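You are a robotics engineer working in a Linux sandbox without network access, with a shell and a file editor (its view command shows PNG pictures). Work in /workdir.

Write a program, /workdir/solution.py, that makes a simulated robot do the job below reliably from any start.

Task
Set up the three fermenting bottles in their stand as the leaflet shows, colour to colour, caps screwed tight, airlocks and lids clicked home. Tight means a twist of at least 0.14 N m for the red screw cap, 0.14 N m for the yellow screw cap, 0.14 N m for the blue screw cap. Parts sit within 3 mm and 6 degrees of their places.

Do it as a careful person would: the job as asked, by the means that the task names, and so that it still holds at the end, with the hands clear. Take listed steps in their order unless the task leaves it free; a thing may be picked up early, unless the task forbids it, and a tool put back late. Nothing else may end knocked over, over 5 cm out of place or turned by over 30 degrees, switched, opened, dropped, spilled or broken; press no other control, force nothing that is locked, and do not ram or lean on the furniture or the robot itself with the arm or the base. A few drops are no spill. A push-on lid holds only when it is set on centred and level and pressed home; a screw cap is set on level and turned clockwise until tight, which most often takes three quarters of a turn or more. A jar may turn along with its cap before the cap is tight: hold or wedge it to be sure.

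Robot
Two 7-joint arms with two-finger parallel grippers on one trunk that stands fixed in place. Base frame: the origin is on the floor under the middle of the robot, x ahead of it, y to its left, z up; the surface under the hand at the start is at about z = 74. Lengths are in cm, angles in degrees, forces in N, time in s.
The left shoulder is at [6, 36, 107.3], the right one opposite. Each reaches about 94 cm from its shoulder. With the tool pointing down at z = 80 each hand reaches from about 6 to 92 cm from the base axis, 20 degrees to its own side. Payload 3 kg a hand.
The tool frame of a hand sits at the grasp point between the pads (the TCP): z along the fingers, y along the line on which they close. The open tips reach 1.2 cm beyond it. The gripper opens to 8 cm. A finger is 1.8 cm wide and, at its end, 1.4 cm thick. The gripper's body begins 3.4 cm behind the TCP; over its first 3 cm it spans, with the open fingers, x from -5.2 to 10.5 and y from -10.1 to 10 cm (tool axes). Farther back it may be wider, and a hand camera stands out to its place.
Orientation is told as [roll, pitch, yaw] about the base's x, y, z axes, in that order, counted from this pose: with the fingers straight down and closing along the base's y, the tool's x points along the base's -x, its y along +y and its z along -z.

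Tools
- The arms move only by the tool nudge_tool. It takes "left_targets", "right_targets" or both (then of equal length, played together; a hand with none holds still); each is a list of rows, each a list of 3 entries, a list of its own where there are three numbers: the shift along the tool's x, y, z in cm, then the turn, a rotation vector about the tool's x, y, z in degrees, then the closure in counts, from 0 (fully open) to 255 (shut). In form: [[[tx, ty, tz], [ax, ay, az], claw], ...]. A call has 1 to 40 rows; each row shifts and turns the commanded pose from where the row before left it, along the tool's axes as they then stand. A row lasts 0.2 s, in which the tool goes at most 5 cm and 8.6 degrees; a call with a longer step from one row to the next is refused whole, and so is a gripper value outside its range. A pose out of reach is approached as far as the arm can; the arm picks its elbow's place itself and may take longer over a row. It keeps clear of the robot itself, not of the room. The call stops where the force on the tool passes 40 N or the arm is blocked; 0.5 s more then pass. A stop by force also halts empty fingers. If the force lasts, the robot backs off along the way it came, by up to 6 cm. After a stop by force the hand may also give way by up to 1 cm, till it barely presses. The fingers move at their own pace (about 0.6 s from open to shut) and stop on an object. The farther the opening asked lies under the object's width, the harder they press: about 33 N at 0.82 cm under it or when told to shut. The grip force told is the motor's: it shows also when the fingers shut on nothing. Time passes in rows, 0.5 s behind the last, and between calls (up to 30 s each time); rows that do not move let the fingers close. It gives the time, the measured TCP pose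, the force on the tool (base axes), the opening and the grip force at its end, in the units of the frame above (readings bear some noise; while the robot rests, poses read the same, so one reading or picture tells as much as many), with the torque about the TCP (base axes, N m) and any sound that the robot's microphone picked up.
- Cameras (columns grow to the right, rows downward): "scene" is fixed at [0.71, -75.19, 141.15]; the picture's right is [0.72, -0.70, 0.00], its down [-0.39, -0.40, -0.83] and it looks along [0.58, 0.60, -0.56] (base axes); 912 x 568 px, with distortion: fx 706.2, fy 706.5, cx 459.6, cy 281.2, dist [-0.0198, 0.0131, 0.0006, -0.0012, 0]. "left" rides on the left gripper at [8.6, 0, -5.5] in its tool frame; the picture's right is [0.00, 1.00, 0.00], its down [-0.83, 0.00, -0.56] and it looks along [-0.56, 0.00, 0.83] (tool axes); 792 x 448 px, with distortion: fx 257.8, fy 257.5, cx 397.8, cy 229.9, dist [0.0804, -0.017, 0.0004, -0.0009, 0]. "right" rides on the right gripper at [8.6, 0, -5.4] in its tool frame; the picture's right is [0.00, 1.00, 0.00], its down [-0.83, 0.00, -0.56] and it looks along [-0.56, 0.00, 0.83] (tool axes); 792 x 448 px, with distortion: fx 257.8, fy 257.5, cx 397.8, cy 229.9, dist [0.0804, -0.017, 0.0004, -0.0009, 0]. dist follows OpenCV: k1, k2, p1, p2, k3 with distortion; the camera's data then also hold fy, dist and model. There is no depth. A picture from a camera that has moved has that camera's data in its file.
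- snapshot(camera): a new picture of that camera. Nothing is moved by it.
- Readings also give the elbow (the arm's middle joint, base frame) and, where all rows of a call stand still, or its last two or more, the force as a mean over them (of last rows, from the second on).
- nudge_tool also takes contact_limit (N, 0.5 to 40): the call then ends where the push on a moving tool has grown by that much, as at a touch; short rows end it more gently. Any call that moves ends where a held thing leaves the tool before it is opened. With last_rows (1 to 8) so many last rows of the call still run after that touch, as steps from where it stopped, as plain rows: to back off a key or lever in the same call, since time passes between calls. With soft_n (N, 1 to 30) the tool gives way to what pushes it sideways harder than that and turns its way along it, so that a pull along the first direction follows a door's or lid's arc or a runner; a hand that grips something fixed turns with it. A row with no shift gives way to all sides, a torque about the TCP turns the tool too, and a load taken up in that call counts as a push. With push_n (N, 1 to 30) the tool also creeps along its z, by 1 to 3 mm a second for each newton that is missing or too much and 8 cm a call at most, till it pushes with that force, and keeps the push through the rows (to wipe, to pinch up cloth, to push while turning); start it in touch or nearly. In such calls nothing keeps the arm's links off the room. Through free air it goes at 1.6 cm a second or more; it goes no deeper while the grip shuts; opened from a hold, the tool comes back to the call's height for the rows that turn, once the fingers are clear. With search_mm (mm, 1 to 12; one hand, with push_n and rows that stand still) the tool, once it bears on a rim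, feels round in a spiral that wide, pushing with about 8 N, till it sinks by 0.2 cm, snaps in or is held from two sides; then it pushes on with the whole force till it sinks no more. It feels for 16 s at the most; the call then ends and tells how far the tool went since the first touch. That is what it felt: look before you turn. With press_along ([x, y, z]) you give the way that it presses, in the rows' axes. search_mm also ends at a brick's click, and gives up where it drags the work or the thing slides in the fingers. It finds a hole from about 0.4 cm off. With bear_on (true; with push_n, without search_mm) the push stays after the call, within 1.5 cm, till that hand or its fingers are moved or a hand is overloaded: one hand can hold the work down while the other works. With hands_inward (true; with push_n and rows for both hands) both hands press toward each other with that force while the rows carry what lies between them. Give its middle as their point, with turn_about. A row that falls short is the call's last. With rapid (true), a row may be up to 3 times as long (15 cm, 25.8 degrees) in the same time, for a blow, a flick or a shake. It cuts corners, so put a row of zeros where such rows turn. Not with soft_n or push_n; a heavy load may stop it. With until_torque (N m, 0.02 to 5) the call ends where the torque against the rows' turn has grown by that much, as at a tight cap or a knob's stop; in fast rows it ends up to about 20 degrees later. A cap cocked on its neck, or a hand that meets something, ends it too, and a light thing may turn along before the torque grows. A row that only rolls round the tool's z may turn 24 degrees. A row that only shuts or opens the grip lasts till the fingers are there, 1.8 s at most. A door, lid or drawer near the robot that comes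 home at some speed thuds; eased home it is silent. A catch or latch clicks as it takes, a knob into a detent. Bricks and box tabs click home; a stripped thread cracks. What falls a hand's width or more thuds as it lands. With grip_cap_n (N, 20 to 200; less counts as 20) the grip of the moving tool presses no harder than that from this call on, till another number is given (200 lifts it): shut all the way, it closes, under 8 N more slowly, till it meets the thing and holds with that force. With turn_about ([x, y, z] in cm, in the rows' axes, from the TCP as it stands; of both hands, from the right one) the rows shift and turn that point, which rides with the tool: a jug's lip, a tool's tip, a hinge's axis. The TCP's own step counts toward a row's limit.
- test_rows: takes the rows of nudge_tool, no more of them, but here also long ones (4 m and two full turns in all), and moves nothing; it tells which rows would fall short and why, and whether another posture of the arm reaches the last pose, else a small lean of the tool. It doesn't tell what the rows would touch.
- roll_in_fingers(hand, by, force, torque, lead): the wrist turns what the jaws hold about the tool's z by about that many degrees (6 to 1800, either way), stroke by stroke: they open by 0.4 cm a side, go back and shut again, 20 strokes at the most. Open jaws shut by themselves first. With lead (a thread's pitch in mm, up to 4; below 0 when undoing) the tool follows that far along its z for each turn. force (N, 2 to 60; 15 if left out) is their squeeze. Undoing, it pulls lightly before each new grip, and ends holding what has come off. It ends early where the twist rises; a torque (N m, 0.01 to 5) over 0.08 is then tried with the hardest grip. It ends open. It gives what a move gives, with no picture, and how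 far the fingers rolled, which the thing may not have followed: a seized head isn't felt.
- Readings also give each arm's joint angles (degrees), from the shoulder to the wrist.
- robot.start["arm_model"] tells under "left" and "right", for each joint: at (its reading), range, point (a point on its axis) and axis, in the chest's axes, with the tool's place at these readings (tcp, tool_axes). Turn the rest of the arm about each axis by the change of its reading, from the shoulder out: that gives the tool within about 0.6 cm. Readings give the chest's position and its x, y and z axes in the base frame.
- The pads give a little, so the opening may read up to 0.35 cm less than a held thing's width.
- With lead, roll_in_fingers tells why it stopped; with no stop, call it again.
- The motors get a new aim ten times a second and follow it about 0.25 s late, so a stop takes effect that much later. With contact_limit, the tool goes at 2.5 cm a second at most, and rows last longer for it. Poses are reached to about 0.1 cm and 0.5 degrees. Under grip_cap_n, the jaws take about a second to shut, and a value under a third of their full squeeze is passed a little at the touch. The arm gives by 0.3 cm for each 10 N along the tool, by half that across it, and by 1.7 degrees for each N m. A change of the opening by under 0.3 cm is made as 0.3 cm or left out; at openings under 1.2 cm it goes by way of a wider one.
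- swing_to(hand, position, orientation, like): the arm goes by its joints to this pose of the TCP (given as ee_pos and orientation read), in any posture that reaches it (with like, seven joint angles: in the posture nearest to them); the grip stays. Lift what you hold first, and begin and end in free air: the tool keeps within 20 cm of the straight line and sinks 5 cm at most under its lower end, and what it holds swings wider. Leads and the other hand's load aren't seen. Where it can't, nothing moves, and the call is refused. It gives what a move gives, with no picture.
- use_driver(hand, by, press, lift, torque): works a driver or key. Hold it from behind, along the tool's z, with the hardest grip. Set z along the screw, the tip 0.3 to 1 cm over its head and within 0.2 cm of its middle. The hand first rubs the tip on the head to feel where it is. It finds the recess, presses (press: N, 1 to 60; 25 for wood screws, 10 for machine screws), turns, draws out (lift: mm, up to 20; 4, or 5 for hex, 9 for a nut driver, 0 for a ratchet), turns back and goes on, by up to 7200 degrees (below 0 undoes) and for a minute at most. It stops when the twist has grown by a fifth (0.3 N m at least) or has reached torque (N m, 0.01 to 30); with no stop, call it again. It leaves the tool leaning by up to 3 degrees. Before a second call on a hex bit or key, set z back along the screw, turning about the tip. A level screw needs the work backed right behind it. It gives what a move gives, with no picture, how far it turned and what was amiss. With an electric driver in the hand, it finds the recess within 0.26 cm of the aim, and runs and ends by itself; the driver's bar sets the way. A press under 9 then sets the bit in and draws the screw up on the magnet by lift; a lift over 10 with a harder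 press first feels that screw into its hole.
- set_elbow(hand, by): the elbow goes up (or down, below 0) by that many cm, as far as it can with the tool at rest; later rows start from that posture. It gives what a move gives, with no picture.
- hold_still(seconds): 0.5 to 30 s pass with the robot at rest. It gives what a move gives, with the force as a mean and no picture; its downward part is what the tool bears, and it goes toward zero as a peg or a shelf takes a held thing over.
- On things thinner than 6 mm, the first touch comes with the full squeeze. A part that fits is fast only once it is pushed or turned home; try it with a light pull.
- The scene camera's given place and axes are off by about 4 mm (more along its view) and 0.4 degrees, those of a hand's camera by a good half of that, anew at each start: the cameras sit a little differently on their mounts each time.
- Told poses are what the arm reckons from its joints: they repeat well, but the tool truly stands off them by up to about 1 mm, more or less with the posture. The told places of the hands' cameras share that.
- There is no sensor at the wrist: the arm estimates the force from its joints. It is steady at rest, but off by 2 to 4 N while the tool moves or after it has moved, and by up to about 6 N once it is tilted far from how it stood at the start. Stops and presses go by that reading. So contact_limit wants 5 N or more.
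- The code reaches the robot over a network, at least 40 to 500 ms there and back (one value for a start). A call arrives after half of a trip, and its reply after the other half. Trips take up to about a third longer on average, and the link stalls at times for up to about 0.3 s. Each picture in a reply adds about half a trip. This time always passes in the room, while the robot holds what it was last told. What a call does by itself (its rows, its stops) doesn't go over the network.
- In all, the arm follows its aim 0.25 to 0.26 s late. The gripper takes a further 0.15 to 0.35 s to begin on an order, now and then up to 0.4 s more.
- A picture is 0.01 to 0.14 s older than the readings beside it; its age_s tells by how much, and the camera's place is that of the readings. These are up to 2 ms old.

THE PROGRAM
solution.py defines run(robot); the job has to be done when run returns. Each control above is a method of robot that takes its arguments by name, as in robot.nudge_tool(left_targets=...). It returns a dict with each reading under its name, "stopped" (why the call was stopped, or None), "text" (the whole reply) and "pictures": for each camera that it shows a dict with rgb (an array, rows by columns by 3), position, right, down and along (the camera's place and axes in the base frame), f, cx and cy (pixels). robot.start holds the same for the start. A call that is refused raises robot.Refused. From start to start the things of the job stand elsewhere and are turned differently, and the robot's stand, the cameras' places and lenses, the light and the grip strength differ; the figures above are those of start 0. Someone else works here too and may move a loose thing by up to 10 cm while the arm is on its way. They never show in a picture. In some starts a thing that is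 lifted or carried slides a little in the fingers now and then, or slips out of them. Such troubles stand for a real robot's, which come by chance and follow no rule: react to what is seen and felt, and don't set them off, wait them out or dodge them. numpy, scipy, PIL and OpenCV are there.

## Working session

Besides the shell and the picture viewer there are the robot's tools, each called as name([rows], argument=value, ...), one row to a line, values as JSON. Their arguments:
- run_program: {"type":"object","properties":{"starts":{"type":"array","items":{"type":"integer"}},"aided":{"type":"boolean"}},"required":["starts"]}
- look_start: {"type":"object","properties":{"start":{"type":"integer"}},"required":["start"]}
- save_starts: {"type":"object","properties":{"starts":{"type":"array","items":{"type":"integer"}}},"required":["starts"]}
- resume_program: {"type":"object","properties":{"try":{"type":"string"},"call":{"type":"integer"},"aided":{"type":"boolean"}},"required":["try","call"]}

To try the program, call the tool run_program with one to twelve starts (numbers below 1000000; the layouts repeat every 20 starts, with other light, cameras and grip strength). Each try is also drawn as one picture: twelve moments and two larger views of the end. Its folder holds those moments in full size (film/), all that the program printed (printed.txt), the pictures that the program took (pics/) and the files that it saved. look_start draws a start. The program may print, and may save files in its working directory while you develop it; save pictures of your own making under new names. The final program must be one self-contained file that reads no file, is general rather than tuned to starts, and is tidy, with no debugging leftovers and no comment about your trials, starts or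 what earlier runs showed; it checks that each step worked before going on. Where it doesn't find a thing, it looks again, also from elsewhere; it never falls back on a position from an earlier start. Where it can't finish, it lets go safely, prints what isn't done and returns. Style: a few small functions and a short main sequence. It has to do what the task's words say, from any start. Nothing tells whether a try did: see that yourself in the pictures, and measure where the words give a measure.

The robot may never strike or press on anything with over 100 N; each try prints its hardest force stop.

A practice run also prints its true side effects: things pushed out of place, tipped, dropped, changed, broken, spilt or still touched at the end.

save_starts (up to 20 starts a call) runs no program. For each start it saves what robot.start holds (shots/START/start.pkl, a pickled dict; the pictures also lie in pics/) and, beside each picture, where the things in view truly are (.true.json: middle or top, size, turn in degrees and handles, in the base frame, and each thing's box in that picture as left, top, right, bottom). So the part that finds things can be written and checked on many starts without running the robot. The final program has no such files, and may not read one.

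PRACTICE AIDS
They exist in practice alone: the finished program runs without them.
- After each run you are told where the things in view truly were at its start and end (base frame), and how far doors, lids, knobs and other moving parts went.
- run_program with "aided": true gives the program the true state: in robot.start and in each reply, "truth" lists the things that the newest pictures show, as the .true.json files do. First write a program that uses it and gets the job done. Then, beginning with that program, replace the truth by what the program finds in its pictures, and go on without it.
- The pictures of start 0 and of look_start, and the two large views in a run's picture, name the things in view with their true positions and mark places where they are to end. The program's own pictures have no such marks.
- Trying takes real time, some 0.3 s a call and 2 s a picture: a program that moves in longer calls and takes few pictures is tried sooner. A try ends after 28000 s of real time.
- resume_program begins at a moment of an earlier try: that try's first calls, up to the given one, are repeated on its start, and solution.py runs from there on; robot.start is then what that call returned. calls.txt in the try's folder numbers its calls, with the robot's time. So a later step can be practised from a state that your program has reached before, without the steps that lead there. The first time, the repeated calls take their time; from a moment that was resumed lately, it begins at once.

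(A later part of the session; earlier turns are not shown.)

```bash
cd /workdir && cat src/e_arm.py src/f_plan.py
```

```text
# ---------------------------------------------------------------- moving

# A pose is [x, y, z, roll, pitch, yaw] of the TCP; its yaw counts on past a half turn, as the wrist does.

FAST, SLOW, CREEP = (4.5, 8.0), (1.2, 5.0), (0.4, 3.0)  # cm and degrees to a row
GIVE = 0.04  # cm that the tool falls behind its aim for each N that it presses


class Failed(Exception):
    """A step did not work."""


def frame(poses):
    """The tool's axes at poses, as columns."""
    turned = Rotation.from_euler("xyz", poses[..., 3:].reshape(-1, 3), degrees=True).as_matrix()
    return (turned * [-1, 1, -1]).reshape(*poses.shape[:-1], 3, 3)


def raised(poses, height):
    return poses + np.multiply.outer(height, [0, 0, 1, 0, 0, 0])


def spun(poses, clockwise):
    return poses - np.multiply.outer(clockwise, [0, 0, 0, 0, 0, 1])


def trail(poses, step, swing):
    """Poses from the first through all the others, at most step cm and swing degrees apart."""
    way = [poses[0]]
    for start, end in zip(poses, poses[1:]):
        count = max(np.linalg.norm((end - start).reshape(2, 3), axis=1) / [step, swing])
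        way.extend(np.linspace(start, end, int(count) + 2)[1:])
    return np.array(way)


def carried(poses, points):
    """Where points of the tool frame are at poses."""
    return poses[..., None, :3] + points @ np.swapaxes(frame(poses), -1, -2)


def in_tool(pose, part):
    return replace(part, centre=(part.centre - pose[:3]) @ frame(pose), axis=part.axis @ frame(pose))


def in_room(pose, part):
    return replace(part, centre=pose[:3] + frame(pose) @ part.centre, axis=frame(pose) @ part.axis)


def endwise(held):
    return abs(held.axis[1]) > 0.7


def span(held):
    """The opening at which the fingers hold a part."""
    return 2 * HALF[held.kind] if endwise(held) else WIDTH[held.kind]


class Arm:
    """One arm with its gripper and camera.

    aim is the commanded pose, held the part in the fingers (in the tool frame), shunned the poses that went wrong.
    """

    def __init__(self, robot, side):
        self.robot, self.side, self.sign = robot, side, 1 if side == "left" else -1
        self.shoulder = np.add(robot.start["chest position"], robot.start["arm_model"][side]["point"][0])
        self.camera = Camera(robot.start["pictures"][side])
        self.reply, self.claw, self.held, self.heard = robot.start, 0, None, ""
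        self.aim, self.shunned = self.pose, []

    def read(self, name):
        return np.array(self.reply[f"{self.side}_{name}"], float)

    @property
    def pose(self):
        pose = np.append(self.read("ee_pos") + self.camera.offset, self.read("orientation"))
        yaw = azimuth(pose[:3] - self.shoulder) + self.sign * self.read("joint angles")[6]
        return spun(pose, 360 * round((pose[5] - yaw) / 360))

    def rows(self, poses, pace):
        way = trail([self.aim, *poses], *pace)
        back = np.swapaxes(frame(way[:-1]), 1, 2)
        shifts = (back @ np.diff(way[:, :3], axis=0)[..., None])[..., 0]
        turns = Rotation.from_matrix(back @ frame(way[1:])).as_rotvec(degrees=True)
        return [[s, t, self.claw] for s, t in zip(shifts.tolist(), turns.tolist())]

    def can_follow(self, poses):
        answer = self.robot.test_rows(**{f"{self.side}_targets": self.rows(poses, (40, 60))})
        note_test(self, poses, answer)  # DBG
        return f"{self.side} hand would fall short" not in answer

    def move(self, pose, pace=SLOW, **options):
        """Sends the tool straight toward a pose; tells whether it was stopped on the way."""
        rows = self.rows([pose], pace)
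        while rows:
            self.reply = self.robot.nudge_tool(**{f"{self.side}_targets": rows[:40]}, **options)
            self.heard += self.reply.get("heard", "")
            rows = [] if self.reply["stopped"] else rows[40:]
        self.aim = self.pose if self.reply["stopped"] else pose
        show(self, pose, options)  # DBG
        if self.held and self.read("opening") < span(self.held) - 0.6:
            part, self.held = self.held, None
            raise Failed(f"the {part} slipped out of the fingers")
        return bool(self.reply["stopped"])

    def go(self, *poses, pace=SLOW):
        """Moves through free air, where the tool shows how far off the reckoned aim is."""
        for pose in poses:
            if abs(pose - self.aim).max() > 0.2:
                stopped, miss = self.move(pose, pace), self.pose - pose
                if stopped or np.linalg.norm(miss[:3]) > 1.5:
                    self.aim = self.pose
                    self.shunned.append(pose)
                    raise Failed(f"the {self.side} arm did not get where it was sent")
                self.aim = pose + miss * (1 if abs(miss).max() > 2 or abs(miss[:3]).max() > 0.2 else 0.3)

    def lower(self, pose):
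        """Moves down to a pose, or until the tool rests on something; returns how far it stayed above."""
        for _ in range(5):
            before = self.pose[2]
            if not self.move(pose, CREEP, contact_limit=6):
                break
            self.aim = raised(pose, self.pose[2] - pose[2])
            if before - self.pose[2] < 0.1:
                break
        return self.pose[2] - pose[2]

    def press(self, force, clockwise=0.0):
        """Sets the aim deeper or higher so that the tool bears down with about that force."""
        deeper = np.clip(GIVE * (force - self.read("wrist_force")[2]), -0.3, 0.6)
        if self.move(spun(raised(self.aim, -deeper), clockwise), (0.2, 8)):
            raise Failed(f"the {self.side} hand pressed too hard")

    def grip(self, width):
        self.claw = int(255 * (1 - min(width, 8) / 8))
        self.move(self.aim)

    def release(self, width):
        """Takes the push off, then opens the fingers."""
        if np.linalg.norm((self.pose - self.aim)[:3]) > 0.15:
            self.move(self.pose)
        self.held = None
        self.grip(width)

    def look(self):
        picture = self.robot.snapshot(camera=self.side)["pictures"][self.side]
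        fingers = hand_balls(self.read("opening"))[:10]
        fingers[:, :3] = carried(self.pose, fingers[:, :3])
        keep(self, picture, fingers)  # DBG
        return View(picture, self.camera, fingers)

    def balls(self):
        """Balls that fill the hand and what it holds."""
        hand, held = hand_balls(self.read("opening")), self.held
        if held is None:
            return hand
        radius, half = RADIUS[held.kind], HALF[held.kind]
        heights = np.linspace(-1, 1, int(2 * half / radius) + 1) * max(half - 0.7 * radius, 0)
        return np.vstack([hand, [[*(held.centre + h * held.axis), radius] for h in heights]])

    def twist(self, poses):
        """How far the last joint stands from the middle of its range."""
        return poses[..., 5] - azimuth(poses[..., :3] - self.shoulder) + 45 * self.sign

    def wound(self, poses):
        """The same poses, with their yaws counted as the wrist can take them."""
        return spun(poses, 360 * np.round(self.twist(poses) / 360))

    def strain(self, poses):
        """A cost that rises toward the ends of the arm's reach and of its last joint's range, and near shunned poses."""
        fingers = frame(poses)[..., 2]
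        flange = poses[..., :3] - 20.7 * fingers - self.shoulder
        reach = np.linalg.norm(flange - 8.8 * unit(np.cross(fingers, np.cross(UP, flange))), axis=-1)
        margins = np.array([(72 - reach) / 1.2, (reach - 16) / 3, (164 - abs(self.twist(poses))) / 10])
        again = sum((abs(poses - pose) < [5, 5, 20, 9, 9, 35]).all(-1) for pose in self.shunned)
        return 4 * np.exp(-margins.clip(-9)).sum(0) + 1.5 * again


# ---------------------------------------------------------------- planning

# Where a part is held: how far up its axis, and how far beyond the TCP that point lies.
HOLD = {"bottle": (5.0, 0), "ring": (0.15, 0.8), "cap": (-0.1, 0.5), "airlock": (0.7, 0), "bell": (1.05, 0.6), "lid": (0.05, 0.5)}
PLAY, ROOMY = 1.2, 2.3  # how much wider than a part the fingers open, on the table and at the stand
HOVER = 6.0
EASY, AWKWARD, TOO_DEAR = 2.0, 3.5, 9.0
YAWS, PITCHES = np.arange(0, 360, 10.0), (-36, -26, -20, -12, 0, 12, 20, 28, 36, 46)


def clearance(obstacles, poses, balls):
    """For each pose, how near the balls, carried to it, come to anything."""
    points = carried(poses, balls[:, :3])
    gaps = obstacles.query(points, distance_upper_bound=10)[0]
    gaps[..., 10:HAND] = np.minimum(gaps, points[..., 2] - TABLE)[..., 10:HAND]
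    return (gaps - balls[:, 3]).min(-1)


def ranked(arm, obstacles, poses, opening):
    """(cost, pose) for coming down on each of the poses with the fingers at that opening, the cheapest first."""
    poses = arm.wound(poses)
    costs = arm.strain(poses) + 0.002 * abs(arm.twist(poses)) + 0.012 * abs(poses[:, 4])
    poses, costs = poses[costs < TOO_DEAR], costs[costs < TOO_DEAR]
    if len(poses):
        descents = raised(poses[:, None], np.linspace(0, HOVER, 3))
        costs += 6 * np.exp(-clearance(obstacles, descents, hand_balls(opening)).min(1) / 0.6)
    return [(costs[i], poses[i]) for i in costs.argsort() if costs[i] < TOO_DEAR]


def posed(pitch, yaws):
    return grid([0.0], [0], [0], [0], [pitch], yaws).reshape(-1, 6)


def grasps(part, pitch, yaws):
    """Poses at which the fingers hold a part, with their tips clear of the table."""
    poses = posed(pitch, yaws)
    height, depth = (0, 0) if endwise(in_tool(poses[0], part)) else HOLD[part.kind]
    poses[:, :3] = part.centre + height * part.axis - depth * frame(poses)[..., 2]
    lowest = 1.2 * np.cos(np.radians(pitch)) + 0.9 * abs(np.sin(np.radians(pitch)))
    poses[:, 2] = np.maximum(poses[:, 2], TABLE + 0.2 + lowest)
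    return poses


def ways_to_grasp(arms, world, part):
    """(cost, arm, ranked grasps) for each way in which the part can sit in the fingers, the cheapest first."""
    obstacles, found = world.obstacles([part]), []
    sides = range(0, 360, 180 if part.kind == "bottle" else 90)
    for yaws in [[azimuth(part.axis) + side] for side in sides] if part.lying else [YAWS]:
        for poses in (grasps(part, pitch, yaws) for pitch in PITCHES):
            held = in_tool(poses[0], part)
            found += [(picks[0][0] + endwise(held), arm, picks) for arm in arms
                      if (picks := ranked(arm, obstacles, poses, span(held) + PLAY))]
    return sorted(found, key=lambda way: way[0])


def upright_pitch(held):
    return np.degrees(np.arctan2(held.axis[0], -held.axis[2]))


def settings(held, centre, pitch, yaws):
    """Poses that bring a held part's middle to a place."""
    poses = posed(pitch, yaws)
    poses[:, :3] = centre - frame(poses) @ held.centre
    return poses


def ways_to_seat(arm, obstacles, held, seat):
    if endwise(held) or abs(upright_pitch(held)) > 80:
        return []
    return ranked(arm, obstacles, settings(held, seat.centre, upright_pitch(held), YAWS), span(held) + ROOMY)


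def plans(arms, world, part, colour):
    """(cost, arm, ranked grasps, ranked poses on the seat) for mounting a part in one go, the cheapest first."""
    obstacles, seat, found = world.obstacles(world.stacks[colour]), world.seat(part.kind, colour), []
    for cost, arm, picks in ways_to_grasp(arms, world, part):
        if len(found) < 6 and (puts := ways_to_seat(arm, obstacles, in_tool(picks[0][1], part), seat)):
            found.append((cost + puts[0][0], arm, picks, puts))
    return sorted(found, key=lambda plan: plan[0])


def cheapest(options):
    return options[0][0] if options else TOO_DEAR


def resting_pitch(held):
    """The pitch at which the held part can be put on the table: upright where that is possible."""
    pitch = upright_pitch(held)
    if endwise(held):
        return 0.0
    return pitch if abs(pitch) < 55 and held.kind != "airlock" else pitch - np.copysign(90, pitch)


def ways_to_put_aside(arms, arm, world):
    """Ranked poses that put the held part on free table, from where it is easy to mount."""
    held, pitch, obstacles, found = arm.held, resting_pitch(arm.held), world.obstacles(), []
    later, part, colour = world.ahead(held.kind), in_room(posed(pitch, [0])[0], held), world.stack_for(held)
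    room = obstacles.query(world.spots + 2 * UP)[0].clip(max=8) - 0.03 * apart(world.spots, world.stand.top)
    for spot in world.spots[np.argsort(-room)[:12]]:
        poses = settings(held, spot + UP * (RADIUS if part.lying else HALF)[held.kind], pitch, YAWS[::3])
        for cost, pose in ranked(arm, obstacles, poses, span(held) + PLAY)[:8 if part.lying else 1]:
            found.append((cost + cheapest(plans(arms, later, in_room(pose, held), colour)), pose))
        found.sort(key=lambda way: way[0])
        if cheapest(found) < EASY:
            break
    return found


def longest_stroke(arm, world, cap):
    """The longest clockwise turn that the hand can make on a cap: its degrees and its first pose."""
    free = ranked(arm, world.obstacles(world.stacks[cap.colour]), grasps(cap, 0, YAWS), WIDTH["cap"] + ROOMY)
    poses = sorted((pose for cost, pose in free if cost < EASY), key=lambda pose: pose[5])
    runs = np.split(np.reshape(poses, (-1, 6)), np.flatnonzero(np.diff([pose[5] for pose in poses]) > 11) + 1)
    run = max(runs, key=len)
    return (run[-1, 5] - run[0, 5], run[-1]) if len(run) else (0, None)


def routes(arm, obstacles, goal):
    """Ways to a pose, up, across and down, perhaps drawn back on the way; the safest first."""
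    ways, balls = [], arm.balls()
    for height, farthest in grid([99, 104, 109], [100, 70, 60, 50, 40]).reshape(-1, 2):
        corners = np.array([arm.aim, goal])
        corners[:, 0], corners[:, 2] = corners[:, 0].clip(max=farthest), corners[:, 2].clip(min=height)
        way = trail([arm.aim, *corners, goal], 2.5, 12)
        cost = 6 * np.exp(-clearance(obstacles, way, balls) / 1.2).sum() + arm.strain(way).max() + 0.02 * len(way)
        ways.append((cost, [*corners, goal]))
    return [way for _, way in sorted(ways, key=lambda way: way[0])]


def reachable(arm, choices):
    """The cheapest of the ranked poses that the arm confirms it can come down on, or None."""
    for _, pose in choices[:1] + choices[1:12:2]:
        corners = np.array([arm.aim, pose])
        corners[:, 0], corners[:, 2] = corners[:, 0].clip(max=60), corners[:, 2].clip(min=104)
        if arm.can_follow([*corners, raised(pose, HOVER), pose]):
            return pose
```

```bash
cd /workdir && cat src/g_job.py; cat dev/debug.py; cat dev/build.py
```

```text
# ---------------------------------------------------------------- looking round

OUTLOOKS = {"left": [(40, 34), (47, 6), (64, 10), (56, 40)], "right": [(43, -24), (59, -22), (64, -52), (50, -56)]}
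CLOSE = (8, 6, 4, 3, 2, 2)  # pixels within which edges are sought in a close view, round by round


def rest_pose(arm):
    return np.array([38, 50 * arm.sign, 110, 0, 0, 0.0])


def travel(arm, world, goal):
    """Takes the hand to a pose, fast only where there is plenty of room."""
    if abs(goal - arm.aim).max() > 1:
        obstacles = world.obstacles()
        way = next((w for w in routes(arm, obstacles, goal)[:8] if arm.can_follow(w)), None)
        if way is None:
            arm.shunned.append(goal)
            raise Failed(f"the {arm.side} arm finds no way")
        for pose in way:
            roomy = clearance(obstacles, trail([arm.aim, pose], 2.5, 12), arm.balls()).min() > 4.5
            arm.go(pose, pace=FAST if roomy and pose[2] > arm.aim[2] - 3 else SLOW)


def park(arms, world, but=None):
    for arm in arms:
        if arm is not but:
            travel(arm, world, rest_pose(arm))


def tour(arms, shift):
    """Pictures of the whole table from high above it, taken from the rest poses and back."""
    views = []
    for arm in arms:
        for x, y in OUTLOOKS[arm.side]:
            arm.go(np.array([x - abs(shift), y + shift, 110, 0, 15, 0]), pace=FAST)
            views.append(arm.look())
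        arm.go(rest_pose(arm), pace=FAST)
    return views


def calibrate(arm, stand, leaflet):
    """Finds the camera's fix from views round the stand; returns the stand as this arm sees it."""
    place, views = np.array([min(stand.top[0] - 2, leaflet[:, 0].min() - 10), stand.top[1], 0]), []
    outward = azimuth(place - arm.shoulder)
    poses = [np.array([*place[:2], z, 0, pitch, outward - arm.sign * yaw])
             for yaw, pitch, z in [(0, -25, 97), (-90, 0, 94), (0, 0, 94), (90, 0, 94), (180, 0, 94), (90, 25, 95)]]
    arm.go(raised(poses[0], 10), pace=FAST)
    for pose in poses:
        if arm.can_follow([pose]):
            arm.go(pose, pace=FAST)
            views.append(arm.look())
    arm.go(raised(arm.aim, 10), rest_pose(arm), pace=FAST)
    return stand.refined(views, [1, 1, 0.05, 1e-3, 1e-3, 3] + [0.2] * 6, (14, 12, 10, *CLOSE))


def survey(arms):
    """Finds the stand, the parts and the obstacles, and brings both arms to agree on where they are."""
    for arm in arms:
        arm.go(raised(arm.aim, 110 - arm.aim[2]), rest_pose(arm), pace=FAST)
    for shift in (0, 6, -6):
        views = tour(arms, shift)
        if stand := find_stand(views):
            break
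    else:
        raise Failed("the stand is not to be seen")
    leaflet, _ = backdrop(views, stand)
    seen = [calibrate(arm, stand, leaflet) for arm in arms]
    stand = Stand(np.append(np.mean([s.top[:2] for s in seen], 0), TABLE + STAND_SIZE[2]), seen[0].yaw)
    for arm, own in zip(arms, seen):
        arm.camera.offset = stand.top - own.top
        arm.aim = arm.pose
    world = World(stand, *backdrop(views, stand))
    world.find_parts(views)
    world.find_clutter(views)
    world.find_spots()
    note_world(arms, world, seen)  # DBG
    return world


def on_table(view, part):
    """A loose part as a close view shows it."""
    guesses = [replace(part, axis=turn(a * UP) @ part.axis) for a in (range(-30, 31, 10) if part.lying else [0])]
    rough = max((match(view, guess, 1.5) for guess in guesses), key=lambda p: p.score)
    fine = refine([view], [rough], [0.2, 0.2, 1e-3, 1e-3, 1e-3, 5 if part.lying else 1e-3], CLOSE[2:])
    note_fit("loose", part, rough, fine)  # DBG
    if rough.score < 0.5:
        raise Failed(f"the {part} is not where it was")
    return fine


def in_fingers(view, pose, held):
    """The held part as a view shows it; it may have slid or swung between the pads."""
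    part, axes, fits = in_room(pose, held), frame(pose).T, []
    for x, z, swing in grid(*[[0, -0.4, 0.4, -0.8, 0.8]] * 2, [0, -12, 12]).reshape(-1, 3):
        about = turn(swing * axes[1])
        guess = replace(part, centre=pose[:3] + about @ (part.centre - pose[:3]) + [x, 0, z] @ axes, axis=about @ part.axis)
        fit = refine([view], [guess], [0.2, 0.05, 0.2, 0.5, 5 if swing else 0.5, 0.5], (7, 5, 3, 2), axes)
        fits.append((fit.score - 0.1 * np.linalg.norm(fit.centre - part.centre) - 0.08 * bool(swing), fit))
    return max(fits, key=lambda f: f[0])[1]


def seat_in_view(view, world, kind, colour, hider):
    """A part's seat as a close view shows it, by the stack under it or, while that is mere glass, by the stand."""
    seat, stack, spread = world.seat(kind, colour), world.stacks[colour][:STEPS.index(kind)], [0.25, 0.25, 0.15] + [0.01] * 3
    if len(stack) > 1:
        fit = refine([view], stack[:4], spread, CLOSE, hiders=[hider, *stack[4:]])
        shift = fit.centre - stack[:4][-1].centre
    else:
        fit = world.stand.refined([view], spread, CLOSE, [hider, *sum(world.stacks.values(), [])])
        shift = fit.top - world.stand.top
    log("SEAT", round(fit.score, 2), shift)  # DBG
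    return replace(seat, centre=seat.centre + shift * (fit.score > 0.4))


def height_over_seat(view, world, kind, colour, expected):
    """How far over its seat a view shows a part that has been put there."""
    seat = seat_in_view(view, world, kind, colour, world.seat(kind, colour))
    part, hiders = replace(seat, centre=seat.centre + expected * UP), world.stacks[colour] * (kind == "bell")
    fit = max((refine([view], [part], [0.08, 0.08, 0.3, 1, 1, 1], r, hiders=hiders) for r in (CLOSE, CLOSE[3:])), key=lambda p: p.score)
    log("SITS", part, round(fit.score, 2), round(match(view, part, 0.3).score, 2), fit.centre - part.centre, err(seat))  # DBG
    if fit.score + match(view, part, 0.3).score < 1.05 or abs(fit.centre[2] - part.centre[2]) > 0.35:
        raise Failed(f"the {part} is not on its seat")
    return fit.centre[2] - seat.centre[2]


# ---------------------------------------------------------------- doing

# How far over its seat a part first meets what takes it, and how far over it a light push leaves it.
ENTRY = {"bottle": 2.0, "ring": 2.9, "cap": 1.5, "airlock": 1.8, "bell": 3.0, "lid": 1.7}
RESTS = {"bottle": 0.0, "ring": 0.0, "cap": 0.42, "airlock": 0.15, "bell": 0.3, "lid": 0.3}
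CLICKS = ("airlock", "lid")
NUDGES = [(0, 0), (0, 0), (0.2, 0), (-0.2, 0), (0, 0.2), (0, -0.2)]
TIGHT, CAP_PUSH = 0.14, 26.0  # N m, N


def pick(arm, world, part, grasp):
    """Takes a loose part off the table."""
    width, seen = span(in_tool(grasp, part)), part
    arm.grip(width + PLAY)
    travel(arm, world, raised(grasp, HOVER))
    while True:
        last, seen = seen, on_table(arm.look(), seen)
        if apart(seen.centre, part.centre) > 2:
            raise Failed(f"the {part} is being moved")
        swung = (azimuth(seen.axis) - azimuth(last.axis) + 180) % 360 - 180 if part.lying else 0
        grasp = grasps(seen, grasp[4], [grasp[5] + swung])[0]
        arm.go(raised(grasp, HOVER - 1))
        if apart(seen.centre, last.centre) < 0.6 or last is not part:
            break
    if arm.lower(grasp) > 0.3:
        arm.shunned.append(grasp)
        raise Failed(f"something is in the way of the {part}")
    arm.grip(0)
    if abs(arm.read("opening") - width) > 0.4:
        raise Failed(f"the fingers missed the {part}")
    arm.held = in_tool(arm.pose, seen)
    arm.held.centre[1] = 0
    world.loose.remove(part)
    note_held("picked", arm)  # DBG
    arm.go(raised(arm.aim, HOVER))


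def put_aside(arms, arm, world):
    pose = reachable(arm, ways_to_put_aside(arms, arm, world))
    if pose is None:
        raise Failed(f"there is no room for the {arm.held}")
    travel(arm, world, raised(pose, 2.5))
    arm.lower(raised(pose, -0.3))
    world.loose.append(in_room(pose, arm.held))
    arm.release(span(arm.held) + PLAY)
    arm.go(raised(arm.aim, HOVER))


def shift(arms, world, part):
    """Moves a part from where it is hard to mount to where that is easy."""
    for _, arm, picks in ways_to_grasp(arms, world, part)[:6]:
        park(arms, world, but=arm)
        if (grasp := reachable(arm, picks)) is not None:
            log("SHIFT", part, part.centre, arm.side, grasp, picks[0][0])  # DBG
            pick(arm, world, part, grasp)
            return put_aside(arms, arm, world)
    raise Failed(f"no hand gets at the {part}")


def make_room(arms, world):
    """Moves the parts that the bottles would hem in."""
    for part in [p for p in world.loose if p.kind != "bottle"]:
        later = world.ahead(part.kind)
        if cheapest(plans(arms, later, part, world.stack_for(part))) > AWKWARD:
            if cheapest(ways_to_grasp(arms, world, part)) + 1 < cheapest(ways_to_grasp(arms, later, part)):
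                shift(arms, world, part)


def fetch(arms, world, seat, colour, limit):
    """Picks up the part for a seat, if it can be mounted in one go at less than that cost; returns the arm that has it."""
    options = [(*plan, part) for part in world.loose_for(seat) for plan in plans(arms, world, part, colour)]
    for cost, arm, picks, puts, part in sorted((o for o in options if o[0] < limit), key=lambda o: o[0]):
        park(arms, world, but=arm)
        if (grasp := reachable(arm, picks)) is not None and reachable(arm, puts) is not None:
            log("FETCH", part, part.centre, arm.side, grasp, round(cost, 2))  # DBG
            pick(arm, world, part, grasp)
            return arm


def aligned(arm, world, colour, yaw):
    """The pose that brings the held part onto its seat, from one view of both."""
    note_held("hover", arm, world.seat(arm.held.kind, colour))  # DBG
    view = arm.look()
    part = in_fingers(view, arm.pose, arm.held)
    log("HELD", round(part.score, 2), in_tool(arm.pose, part).centre - arm.held.centre, round(upright_pitch(in_tool(arm.pose, part)) - upright_pitch(arm.held), 1), err(part))  # DBG
    if part.score < 0.5:
        raise Failed(f"the {part} has shifted too far in the fingers")
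    arm.held = in_tool(arm.pose, part)
    return settings(arm.held, seat_in_view(view, world, part.kind, colour, part).centre, upright_pitch(arm.held), [yaw])[0]


def insert(arm, world, colour, pose):
    """Lowers the held part onto its seat; where it lands on a rim, lifts it, looks again and tries a little aside."""
    kind = arm.held.kind
    for nudge in NUDGES:
        arm.go(raised(pose, ENTRY[kind] + 2))
        pose = aligned(arm, world, colour, pose[5])
        pose[:3] += nudge @ heading(pose[5] + np.array([0, 90]))
        arm.go(raised(pose, ENTRY[kind] + 0.6))
        arm.heard = ""
        if arm.lower(raised(pose, RESTS[kind] - 0.4)) < 0.8:
            return
    raise Failed(f"the {arm.held} does not go in")


def press_home(arm):
    """Presses down, harder and harder, until there is a click."""
    lowest = arm.pose[2] - 1.2
    while "snap" not in arm.heard:
        if arm.read("wrist_force")[2] > 31 or arm.pose[2] < lowest or arm.move(raised(arm.aim, -0.2), CREEP):
            if "snap" not in arm.heard:
                raise Failed(f"the {arm.held} did not click")


def mount(arms, world, kind, colour):
    """Fetches a part, puts it on its seat and checks that it is there."""
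    seat = world.seat(kind, colour)
    if len(world.stacks[colour]) > STEPS.index(kind):
        return
    arm = fetch(arms, world, seat, colour, AWKWARD)
    if arm is None:
        shift(arms, world, world.loose_for(seat)[0])
        arm = fetch(arms, world, seat, colour, TOO_DEAR)
    pose = arm and reachable(arm, ways_to_seat(arm, world.obstacles(world.stacks[colour]), arm.held, seat))
    if pose is None:
        raise Failed(f"no hand gets the {seat} to its seat")
    travel(arm, world, raised(pose, ENTRY[kind] + 2))
    insert(arm, world, colour, pose)
    if kind in CLICKS:
        press_home(arm)
    note_held("in", arm, seat)  # DBG
    arm.release(span(arm.held) + ROOMY)
    arm.go(raised(arm.aim, HOVER))
    note_held("after", arm, seat)  # DBG
    height_over_seat(arm.look(), world, kind, colour, RESTS[kind] * (kind == "cap"))
    world.stacks[colour].append(seat)


def stroke(arm, start, length):
    """Grips the cap, bears down so that its bottle stays put, and turns; returns the mean twist."""
    arm.go(start, pace=(1.2, 8))
    arm.grip(0)
    if abs(arm.read("opening") - WIDTH["cap"]) > 0.4:
        raise Failed("the fingers missed the cap")
    arm.press(CAP_PUSH)
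    arm.press(CAP_PUSH)
    twists = []
    for _ in range(6):
        arm.press(CAP_PUSH, length / 6)
        twists.append(arm.read("ft_torque")[2])
        note_turn(arm, STATE["cap"])  # DBG
    if arm.pose[2] < start[2] - 1:
        raise Failed("the fingers slid off the cap")
    arm.release(WIDTH["cap"] + ROOMY)
    return np.mean(twists)


def tighten(arms, world, colour):
    """Screws a cap down by two turns or more, until a whole stroke takes enough more twist than the free-running first."""
    cap = world.stacks[colour][-1]
    arm, length, start = max(((a, *longest_stroke(a, world, cap)) for a in arms), key=lambda o: o[1] + 0.5 * o[0].aim[0])
    log("TIGHTEN", colour, arm.side, length, start); STATE["cap"] = cap  # DBG
    if length < 45:
        raise Failed(f"no hand has room to turn the {cap}")
    park(arms, world, but=arm)
    arm.grip(WIDTH["cap"] + ROOMY)
    travel(arm, world, raised(start, HOVER))
    note_held("cap", arm, cap)  # DBG
    start[:3] += seat_in_view(arm.look(), world, "cap", colour, replace(cap, centre=cap.centre + RESTS["cap"] * UP)).centre - cap.centre
    arm.go(raised(start, 3))
    if arm.lower(start) > 0.3:
        arm.shunned.append(start)
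        raise Failed(f"something is in the way of the {cap}")
    twists = [stroke(arm, start, length) for _ in range(int(np.ceil(720 / length)))]
    while twists[-1] - twists[0] < TIGHT and len(twists) * length < 1400:
        twists.append(stroke(arm, start, length))
    arm.go(raised(arm.aim, HOVER))
    note_held("tight", arm, cap)  # DBG
    if height_over_seat(arm.look(), world, "cap", colour, 0) > 0.18:
        raise Failed(f"the {cap} is not screwed down")
    print(f"the {cap} is down, with a twist of {twists[-1] - twists[0]:.2f} N m")
    log("TWISTS", np.array(twists))  # DBG


def recover(arms, world, attempt):
    """Backs off after a step has failed, empties the hands and looks the table over again."""
    for arm in sorted(arms, key=lambda a: a.held is not None):
        if arm.held is None and arm.aim[2] < 100:
            arm.release(max(arm.read("opening") + PLAY, 3))
        if arm.aim[2] < 100:
            arm.go(raised(arm.aim, HOVER))
        arm.look()  # DBG
        if arm.held:
            put_aside(arms, arm, world)
        travel(arm, world, rest_pose(arm))
        arm.grip(8)
    world.find_parts(tour(arms, (0, 5, -5)[attempt % 3]), fallen=True)
    note_loose(world)  # DBG


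def persist(step, arms, world, *what):
    """Tries a step until it works, recovering after each failure; tells whether it did."""
    for attempt in range(4):
        try:
            step(arms, world, *what)
            return True
        except Failed as trouble:
            print(f"{trouble}; looking again")
            log("FAILED", trouble)  # DBG
        for _ in range(3):
            try:
                recover(arms, world, attempt)
                break
            except Failed as trouble:
                print(f"{trouble}; backing off")
                log("FAILED2", trouble)  # DBG
    return False


def run(robot):
    robot = Spy(robot)  # DBG
    arms, undone = [Arm(robot, side) for side in ("left", "right")], {}
    try:
        world = survey(arms)
        persist(make_room, arms, world)
        for kind in STEPS:
            for colour in (c for c in COLOURS if c not in undone):
                if not persist(mount, arms, world, kind, colour) or kind == "cap" and not persist(tighten, arms, world, colour):
                    undone[colour] = kind
        park(arms, world)
    except Failed as trouble:
        print("not done:", trouble)
    finally:  # DBG
        dump()  # DBG
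    for colour, kind in undone.items():
        print(f"not done: the {colour} bottle from its {kind} on")


import pickle, time
np.set_printoptions(precision=2, suppress=True, linewidth=250)
LOG = open('log.txt', 'w'); KEPT = []; STATE = dict(truth=[], tag=None, time=0)
NAMES = {'bottle': 'brew bottle', 'ring': 'neck ring', 'cap': 'screw cap', 'airlock': 'airlock', 'lid': 'vented lid'}
def log(*a): print(*a, file=LOG, flush=True)
class Spy:
    def __init__(s, robot): s.robot = robot; s.start = robot.start; s.Refused = robot.Refused; s.n = 0
    def __getattr__(s, name):
        def call(**k):
            r = getattr(s.robot, name)(**k); s.n += 1; STATE['n'] = s.n
            if 'truth' in r: STATE['truth'] = r['truth']
            STATE['time'] = r.get('time_s', STATE['time']); return r
        return call
def true_of(part):
    name = 'airlock bell' if part.kind == 'bell' else f'{part.colour} {NAMES[part.kind]}'
    T = [t for t in STATE['truth'] if t['name'] == name]
    return min(T, key=lambda t: np.linalg.norm(t['centre'] - part.centre), default=None)
def err(part):
    t = true_of(part)
    return '?' if t is None else f"true-est {t['centre'] - part.centre} tilt {t['tilt']} yaw {t['yaw']}"
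def show(arm, pose, options):
    r = arm.reply
    extra = {k: v for k, v in r.items() if not k.startswith(('left', 'right', 'chest', 'stop')) and k not in ('text', 'truth', 'pictures', 'time_s')}
    log(f"   #{STATE['n']} {r['time_s']} {arm.side[0]}", arm.pose, 'miss', (arm.pose - pose)[:3], 'F', arm.read('wrist_force'), 'w', arm.read('opening'), ''.join(k[0] for k in options), (r['stopped'] or '')[:150], extra or '', err(in_room(arm.pose, arm.held)) if arm.held else '')
def keep(arm, picture, fingers):
    KEPT.append(dict(lens={k: v for k, v in picture.items() if k != 'rgb'}, side=arm.side, fix=arm.camera.fix.copy(), offset=arm.camera.offset.copy(), white=arm.camera.white, fingers=fingers, pose=arm.pose, n=STATE['n'], held=arm.held and dict(vars(arm.held)), tag=STATE['tag'], truth=STATE['truth']))
    STATE['tag'] = None
    log('   picture', len(KEPT) - 1)
def note_fit(tag, part, rough, fine):
    KEPT[-1]['tag'] = (tag, dict(vars(part)))
    log('FIT', part, 'moved', fine.centre - part.centre, 'scores', round(rough.score, 2), round(fine.score, 2), 'fine-rough', fine.centre - rough.centre, 'az', azimuth(part.axis).round(), azimuth(fine.axis).round(), err(fine))
def note_held(tag, arm, seat=None):
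    STATE['tag'] = (tag, seat and dict(vars(seat)))
    log(tag.upper(), arm.held or '', err(in_room(arm.pose, arm.held)) if arm.held else '', ('seat ' + err(seat)) if seat else '')
def note_turn(arm, cap, turned=0):
    c, b = true_of(cap), true_of(replace(cap, kind='bottle'))
    log('TURN', cap.colour, turned, 'z', arm.pose[2].round(2), 'F', arm.read('wrist_force'), 'tz', arm.read('ft_torque')[2], *((b['yaw'], (c['yaw'] - b['yaw']) % 360, c['centre'], c['tilt']) if c and b else ()))
def note_loose(world):
    log('LOOSE', [(str(p), p.centre.round(1).tolist(), p.lying, round(p.score, 2)) for p in world.loose])
def note_world(arms, world, seen):
    log('WORLD', world.stand, [round(s.score, 2) for s in seen], [(a.camera.fix, a.camera.offset) for a in arms], world.leaflet.ravel(), world.wall[:, 0], len(world.loose), 'cpu', time.process_time())
    note_loose(world)
    STATE['world'] = dict(stand=(world.stand.top, world.stand.yaw), leaflet=world.leaflet, wall=world.wall, clutter=world.clutter, loose=[(p.kind, p.colour, p.centre, p.axis) for p in world.loose], cams={a.side: (a.camera.fix, a.camera.offset) for a in arms})
def dump():
    log('END', STATE['time'], 'cpu', time.process_time())
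    pickle.dump(dict(kept=KEPT, world=STATE.get('world')), open('data.pkl', 'wb'))

def note_test(arm, poses, answer):
    if f"{arm.side} hand would fall short" in answer: log("   test", arm.side, poses[-1], str(answer[f"{arm.side} hand would fall short"])[:130])
import sys,os
text=''.join(open('/workdir/src/'+f).read() for f in sorted(os.listdir('/workdir/src')) if f.endswith('.py'))
if 'final' in sys.argv: text=''.join(l for l in text.splitlines(True) if not l.rstrip().endswith('# DBG'))
else: text+=open('/workdir/dev/debug.py').read()
for a in sys.argv[1:]:
    if a.endswith('.py'): text+='\n'+open(a).read()
open('/workdir/solution.py','w').write(text); compile(text,'s','exec'); print(len(text.splitlines()),'lines')
```

```bash
cd /workdir && ls dev runs* tries* 2>/dev/null | head -120; for f in lib k k8 mock t9 s1; do echo "=== $f"; cat dev/$f.py; done; cat dev/f.sh
```

```text
dev:
base.py
build.py
data.py
debug.py
e1.py
e2.py
e3.py
e4.py
e5.py
e6.py
e7.py
f.sh
k.py
k2.py
k3.py
k4.py
k5.py
k6.py
k7.py
k8.py
k9.py
lib.py
mock.py
mont.py
p1.py
p2.py
p3.py
p4.py
p5.py
s1.py
t1.py
t10.py
t2.py
t3.py
t4.py
t5.py
t6.py
t7.py
t8.py
t9.py
util.py
x1.py
x2.py

runs:
002_start1
003_start0
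004_start0
005_start0
006_start0
007_start0
008_start0
009_start0
010_start0
011_start0
012_start5
013_start20
013_start21
013_start22
013_start23
013_start24
013_start25
013_start26
013_start27
013_start28
013_start29
014_start30
014_start31
014_start32
014_start33
014_start34
014_start35
014_start36
014_start37
014_start38
014_start39
015_start40
015_start47
015_start58
016_start40
017_start60
017_start61
017_start62
017_start64
017_start65
017_start67
017_start68
017_start73
017_start75
017_start77
018_start61
019_start61
=== lib
from data import *
import time
exec(''.join(l for f in sorted(__import__('os').listdir('/workdir/src')) if f.endswith('.py') for l in open('/workdir/src/'+f) if not l.rstrip().endswith('# DBG')))
NAMES={'bottle':'brew bottle','ring':'neck ring','cap':'screw cap','airlock':'airlock','lid':'vented lid'}
def mkviews(data,tag='survey',cams=None):
    cams=cams or {a:Camera([e for e in data if e['arm']==a][0]['pic']) for a in('left','right')}
    out=[]
    for e in data:
        if e['tag']==tag:
            b=hand_balls(8)[:10]; b[:,:3]=b[:,:3]@e['R'].T+e['p']
            out.append(View(e['pic'],cams[e['arm']],b)); out[-1].arm=e['arm']
    return out,cams
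def world_of(s):
    data,truth=dataset(s); views,cams=mkviews(data); cal,_=mkviews(data,'cal',cams)
    w=World(); w.stand=find_stand(views); first=w.stand
    w.stand=replace(w.stand,top=np.append(w.stand.top[:2],77))
    sc=[]
    for i,a in enumerate(cams):
        st=w.stand.refined([v for v in cal if v.arm==a],[1,1,.3,1e-3,1e-3,3,.2,.2,.2,.2,.2,.2],(14,12,10,8,6,4,3,2,2)); sc.append(round(st.score,2))
        if i==0: w.stand=Stand(np.append(st.top[:2],77),st.yaw)
        cams[a].offset=w.stand.top-st.top
    w.leaflet,w.wall=backdrop(views,w.stand)
    return w,views,truth,first,sc,cams
=== k
from lib import *
import glob
def load_kept(run):
    d=glob.glob(f'/workdir/runs/{run}*')[0]
    D=pickle.load(open(d+'/data.pkl','rb'))
    fs=[f for f in sorted(glob.glob(d+'/pics/*.png'),key=lambda f:int(f.split('/')[-1].split('_')[0])) if '/000_' not in f]
    for k,f in zip(D['kept'],fs): k['file']=f
    return D
class Cam: pass
def view_of(k):
    c=Cam(); c.white,c.fix,c.offset=k['white'],k['fix'].copy(),k['offset'].copy()
    pic=dict(k['lens'],rgb=cv2.imread(k['file'])[:,:,::-1].copy())
    return View(pic,c,k['fingers'])
NAMES = {'bottle': 'brew bottle', 'ring': 'neck ring', 'cap': 'screw cap', 'airlock': 'airlock', 'lid': 'vented lid'}
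def true_part(k,kind,colour,near):
    name='airlock bell' if kind=='bell' else f'{colour} {NAMES[kind]}'
    T=[t for t in k['truth'] if t['name']==name]
    return min(T,key=lambda t:np.linalg.norm(t['centre']-near),default=None)
if __name__=='__main__':
    for run in sys.argv[1:]:
        D=load_kept(run)
        print(run,[(i,k['tag'][0],(k['held'] or k['tag'][1] or {}).get('kind')) for i,k in enumerate(D['kept']) if k['tag'] and k['tag'][0] in('hover',)])
=== k8
from k import *
def log(*a): pass
def hover_set(prefix):
    out=[]
    for d in sorted(glob.glob(f'/workdir/runs/{prefix}*')):
        run=d.split('/')[-1]; D=load_kept(run); W=D['world']; st=Stand(*W['stand'])
        for i,k in enumerate(D['kept']):
            if k['tag'] and k['tag'][0]=='hover':
                seat=Part(**k['tag'][1]); held=Part(**k['held']); colour=min(COLOURS,key=lambda c:apart(st.at(HOLE[c]),seat.centre))
                w=World(st); n=STEPS.index(seat.kind)
                for c in COLOURS:
                    for kind in STEPS[:n+(COLOURS.index(c)<COLOURS.index(colour))]: w.stacks[c].append(w.seat(kind,c))
                under={'bottle':None,'ring':'bottle','cap':'bottle','airlock':'cap','bell':'airlock','lid':'airlock'}[seat.kind]
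                tp=true_part(k,held.kind,colour,in_room(k['pose'],held).centre)
                if under: ts=true_part(k,under,colour,seat.centre); ts=ts and np.array(ts['centre'])+(SEAT[seat.kind]-SEAT[under])*UP
                else:
                    t=[t for t in k['truth'] if t['name']=='bottle stand']; ts=Stand(np.array(t[0]['centre']),st.yaw).at(HOLE[colour])+5.8*UP if t else None
                if tp and np.linalg.norm(tp['centre']-in_room(k['pose'],held).centre)>1.5: tp=None
                out.append(dict(run=run,i=i,k=k,seat=seat,held=held,colour=colour,w=w,tp=tp and np.array(tp['centre']),ts=ts))
    return out
if __name__=='__main__':
    H=[h for h in hover_set(sys.argv[1]) if h['seat'].kind in sys.argv[2:] and h['tp'] is not None and h['ts'] is not None]
    for h in H:
        k=h['k']; v=view_of(k); p=in_fingers(v,k['pose'],h['held']); s=seat_in_view(v,h['w'],p.kind,h['colour'],p)
        e=(h['ts']-s.centre)-(h['tp']-p.centre); R=np.array([heading(k['pose'][5]),heading(k['pose'][5]+90),UP])
        print(h['run'][-2:],h['i'],h['colour'][0],p.kind,k['side'][0],'p%.0f'%k['pose'][4],'%.2f'%p.score,'held',R@(h['tp']-p.centre),'seat',R@(h['ts']-s.centre),'prior',R@(h['ts']-h['seat'].centre),'REL',R@e,'<<<' if np.hypot(*e[:2])>0.22 else '')
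=== mock
# dry run of the job logic: ideal kinematics, perception patched
import os,sys,pickle,time
os.makedirs('/tmp/mock',exist_ok=True); os.chdir('/tmp/mock')
exec(''.join(open('/workdir/src/'+f).read() for f in sorted(os.listdir('/workdir/src')) if f.endswith('.py'))+open('/workdir/dev/debug.py').read())
class Mock:
    Refused=RuntimeError
    def __init__(s,l):
        s.start=pickle.load(open(f'/workdir/shots/{l}/start.pkl','rb')); s.t=0; s.calls=0; s.pics=0; s.tests=0
        s.p={a:np.array(s.start[a+'_ee_pos'],float) for a in('left','right')}
        s.R={a:frame(np.array([0,0,0,*s.start[a+'_orientation']],float)) for a in s.p}
        s.w={a:8.0 for a in s.p}; s.j={a:s.start[a+'_joint angles'][6] for a in s.p}; s.yaw={a:0.0 for a in s.p}
    def reply(s):
        r=dict(stopped=None,time_s=round(s.t,1))
        for a,arm in zip(s.p,ARMS):
            e=Rotation.from_matrix(s.R[a]*[-1,1,-1]).as_euler('xyz',degrees=True)
            r.update({a+'_ee_pos':s.p[a].copy(),a+'_orientation':e,a+'_opening':s.w[a],a+'_wrist_force':[0,0,26 if STATE.get('stroke') else 0],a+'_ft_torque':[0,0,STATE.get('tz',0)],
              a+'_joint angles':[0]*6+[(s.yaw[a]-azimuth(s.p[a]-arm.shoulder))*arm.sign]})
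        return r
    def nudge_tool(s,left_targets=None,right_targets=None,contact_limit=None):
        a='left' if left_targets else 'right'; rows=left_targets or right_targets; assert len(rows)<=40; s.calls+=1
        for t,r,c in rows:
            assert np.linalg.norm(t)<=5 and np.linalg.norm(r)<=8.6,(t,r); assert 0<=c<=255
            s.p[a]=s.p[a]+s.R[a]@t; s.R[a]=s.R[a]@turn(r); s.t+=0.2
            y=Rotation.from_matrix(s.R[a]*[-1,1,-1]).as_euler('xyz',degrees=True)[2]; s.yaw[a]+=(y-s.yaw[a]+180)%360-180
            s.w[a]=STATE['width'] if c==255 else 8*(1-c/255)
        s.t+=0.8
        r=s.reply()
        if contact_limit: r['heard']='snap'
        return r
    def test_rows(s,**k): s.tests+=1; assert len(list(k.values())[0])<=40; return {}
    def snapshot(s,camera): s.pics+=1; return dict(pictures={camera:s.start['pictures'][camera]})
ARMS=[]
def survey(arms):
    ARMS[:]=arms
    d=pickle.load(open(f'/tmp/v{L}.pkl','rb')); w=World(Stand(*d['stand']),d['leaflet'],d['wall'])
    w.loose=[Part(*p) for p in d['loose']]; w.find_spots()
    global relief
    relief=lambda v:d['tops'][d['tops'][:,2]<83]
    w.find_clutter(None)
    for arm in arms: arm.go(raised(arm.aim, 110 - arm.aim[2]), rest_pose(arm), pace=FAST)
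    return w
_match,_refine,_pick,_stroke,_mount,_if=match,refine,pick,stroke,mount,in_fingers
REAL='real' in sys.argv
def match(view,part,slack):
    if REAL: _match(view,part,slack)
    return replace(part,score=1.0)
def refine(views,parts,*a,**k):
    if REAL: _refine(views,parts,*a,**k)
    return replace(parts[-1],score=1.0)
if not REAL: Stand.refined=lambda s,*a,**k:replace(s,score=1.0)
def pick(arm,world,part,grasp): STATE['width']=span(in_tool(grasp,part)); return _pick(arm,world,part,grasp)
def stroke(arm,start,length):
    STATE['width']=3.6; STATE['stroke']=1; r=_stroke(arm,start,length); STATE['tz']=STATE.get('tz',0)+0.1; STATE['stroke']=0; OUT.append(f'[{length:.0f}]') if length<170 else 0; return r
def recover(arms,world,attempt):
    for a in arms: a.held=None
_log=log
def log(*a):
    _log(*a)
    if a[0]=='SHIFT': OUT.append(f'SHIFT {a[1]} {a[2][:2].round()} p{a[4][4]:.0f} {a[5]:.1f};')
    if a[0]=='FETCH' and a[5]>2.8: OUT.append(f'{a[1]} {a[2][:2].round()} p{a[4][4]:.0f} {a[5]};')
    if a[0]=='FAILED': OUT.append(f'FAILED {a[1]};')
_print=print
def print(*a,**k):
    if 'file' in k or 'is down' not in a[0] and 'again' not in a[0]: _print(*a,**k)
for L in [int(a) for a in sys.argv[1:] if a.isdigit()]:
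    OUT=[]; m=Mock(L); t0=time.process_time(); KEPT.clear(); run(m)
    _print(L,'time',round(m.t),'calls',m.calls,'tests',m.tests,'pics',m.pics,'cpu',round(time.process_time()-t0),' '.join(OUT),flush=True)
=== t9
from lib import *
def ortho(views):
    P=grid(np.arange(100,25,-0.25),np.arange(55,-100,-0.25),[75.0])[:,:,0]
    best=np.full(P.shape[:2],1e9); out=np.zeros(P.shape,np.float32)
    for v in views:
        d=np.where(v.shows(P),apart(P,v.eye),1e9); m=d<best; out[m]=v.sample(v.rgb,P)[m]; best[m]=d[m]
    return (np.clip(out*1.5,0,1)*255).astype(np.uint8)[:,:,::-1].copy()
for s in map(int,sys.argv[1:]):
    data,truth=dataset(s); views,cams=mkviews(data); cal,_=mkviews(data,'cal',cams)
    st=find_stand(views); seen=[st.refined([v for v in cal if v.arm==a],[1,1,.05,1e-3,1e-3,3]+[.2]*6,(14,12,10,8,6,4,3,2,2)) for a in cams]
    st=Stand(np.append(np.mean([q.top[:2] for q in seen],0),77),seen[0].yaw)
    for a,q in zip(cams,seen): cams[a].offset=st.top-q.top
    w=World(st,*backdrop(views,st)); w.find_parts(views); w.find_clutter(views)
    d=dict(stand=(st.top,st.yaw),leaflet=w.leaflet,wall=w.wall,clutter=w.clutter,loose=[(p.kind,p.colour,p.centre,p.axis) for p in w.loose],ortho=ortho(views),tops=relief(views),cams={a:(c.fix,c.offset) for a,c in cams.items()})
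    pickle.dump(d,open(f'/tmp/v{s%20}.pkl','wb')); print(s,len(w.loose),flush=True)
=== s1
import re,sys,glob
for f in sorted(glob.glob(f'/workdir/runs/{sys.argv[1]}*/log.txt')):
    L=open(f).read().split('\n'); i=0
    for i,l in enumerate(L):
        if l.startswith('TIGHTEN'):
            j=i+1; rows=[]
            while not L[j].startswith(('TIGHT ','FAILED')): rows.append(L[j]); j+=1
            out=[]; k=0
            turns=[n for n,r in enumerate(rows) if r.startswith('TURN')]
            for s in range(0,len(turns),6):
                n=turns[s]
                g=[re.search(r'\[(.*?)\].*F \[(.*?)\] w (\S+)',rows[m]).groups() for m in (n-4,n-3,n-2,turns[s+5]-1)]
                z=[float(a[0].split()[2]) for a in g]; F=[float(a[1].split()[2]) for a in g]
                tz=[float(re.search(r'tz (\S+)',rows[m]).group(1)) for m in turns[s:s+6]]
                t=re.search(r'tz \S+ (\S+) (\S+) \[(.*?)\] (\S+)',rows[turns[s+5]])
                out.append(f"z{z[0]:.2f}{z[2]-z[0]:+.2f}{z[3]-z[2]:+.2f} w{g[0][2]}/{g[3][2]} t{sum(tz)/6:+.2f}"+(f" c{float(t.group(2)):.0f} z{t.group(3).split()[2]}" if t else ''))
            print(f.split('/')[-2][-2:],l.split()[1][0],l.split()[2][0],' | '.join(out))
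#!/bin/bash
# f.sh RUN PATTERN before after
grep -n -B${3:-12} -A${4:-2} -E "$2" /workdir/runs/$1*/log.txt | sed -E 's/ +/ /g; s/np\.[A-Za-z0-9_]+//g' | cut -c1-${5:-210}
```

```bash
cd /workdir && ls; ls /tmp/v*.pkl | head -30; df -h . | tail -1; nproc; free -g
```

```text
dev
pics
runs
shots
solution.py
src
start0
/tmp/v0.pkl
/tmp/v1.pkl
/tmp/v10.pkl
/tmp/v11.pkl
/tmp/v12.pkl
/tmp/v13.pkl
/tmp/v14.pkl
/tmp/v15.pkl
/tmp/v16.pkl
/tmp/v17.pkl
/tmp/v18.pkl
/tmp/v19.pkl
/tmp/v2.pkl
/tmp/v3.pkl
/tmp/v4.pkl
/tmp/v5.pkl
/tmp/v6.pkl
/tmp/v7.pkl
/tmp/v8.pkl
/tmp/v9.pkl
/dev/vda        252G  2.9G   79G   4% /
2
               total        used        free      shared  buff/cache   available
Mem:               3           0           3           0           0           3
Swap:              0           0           0
```

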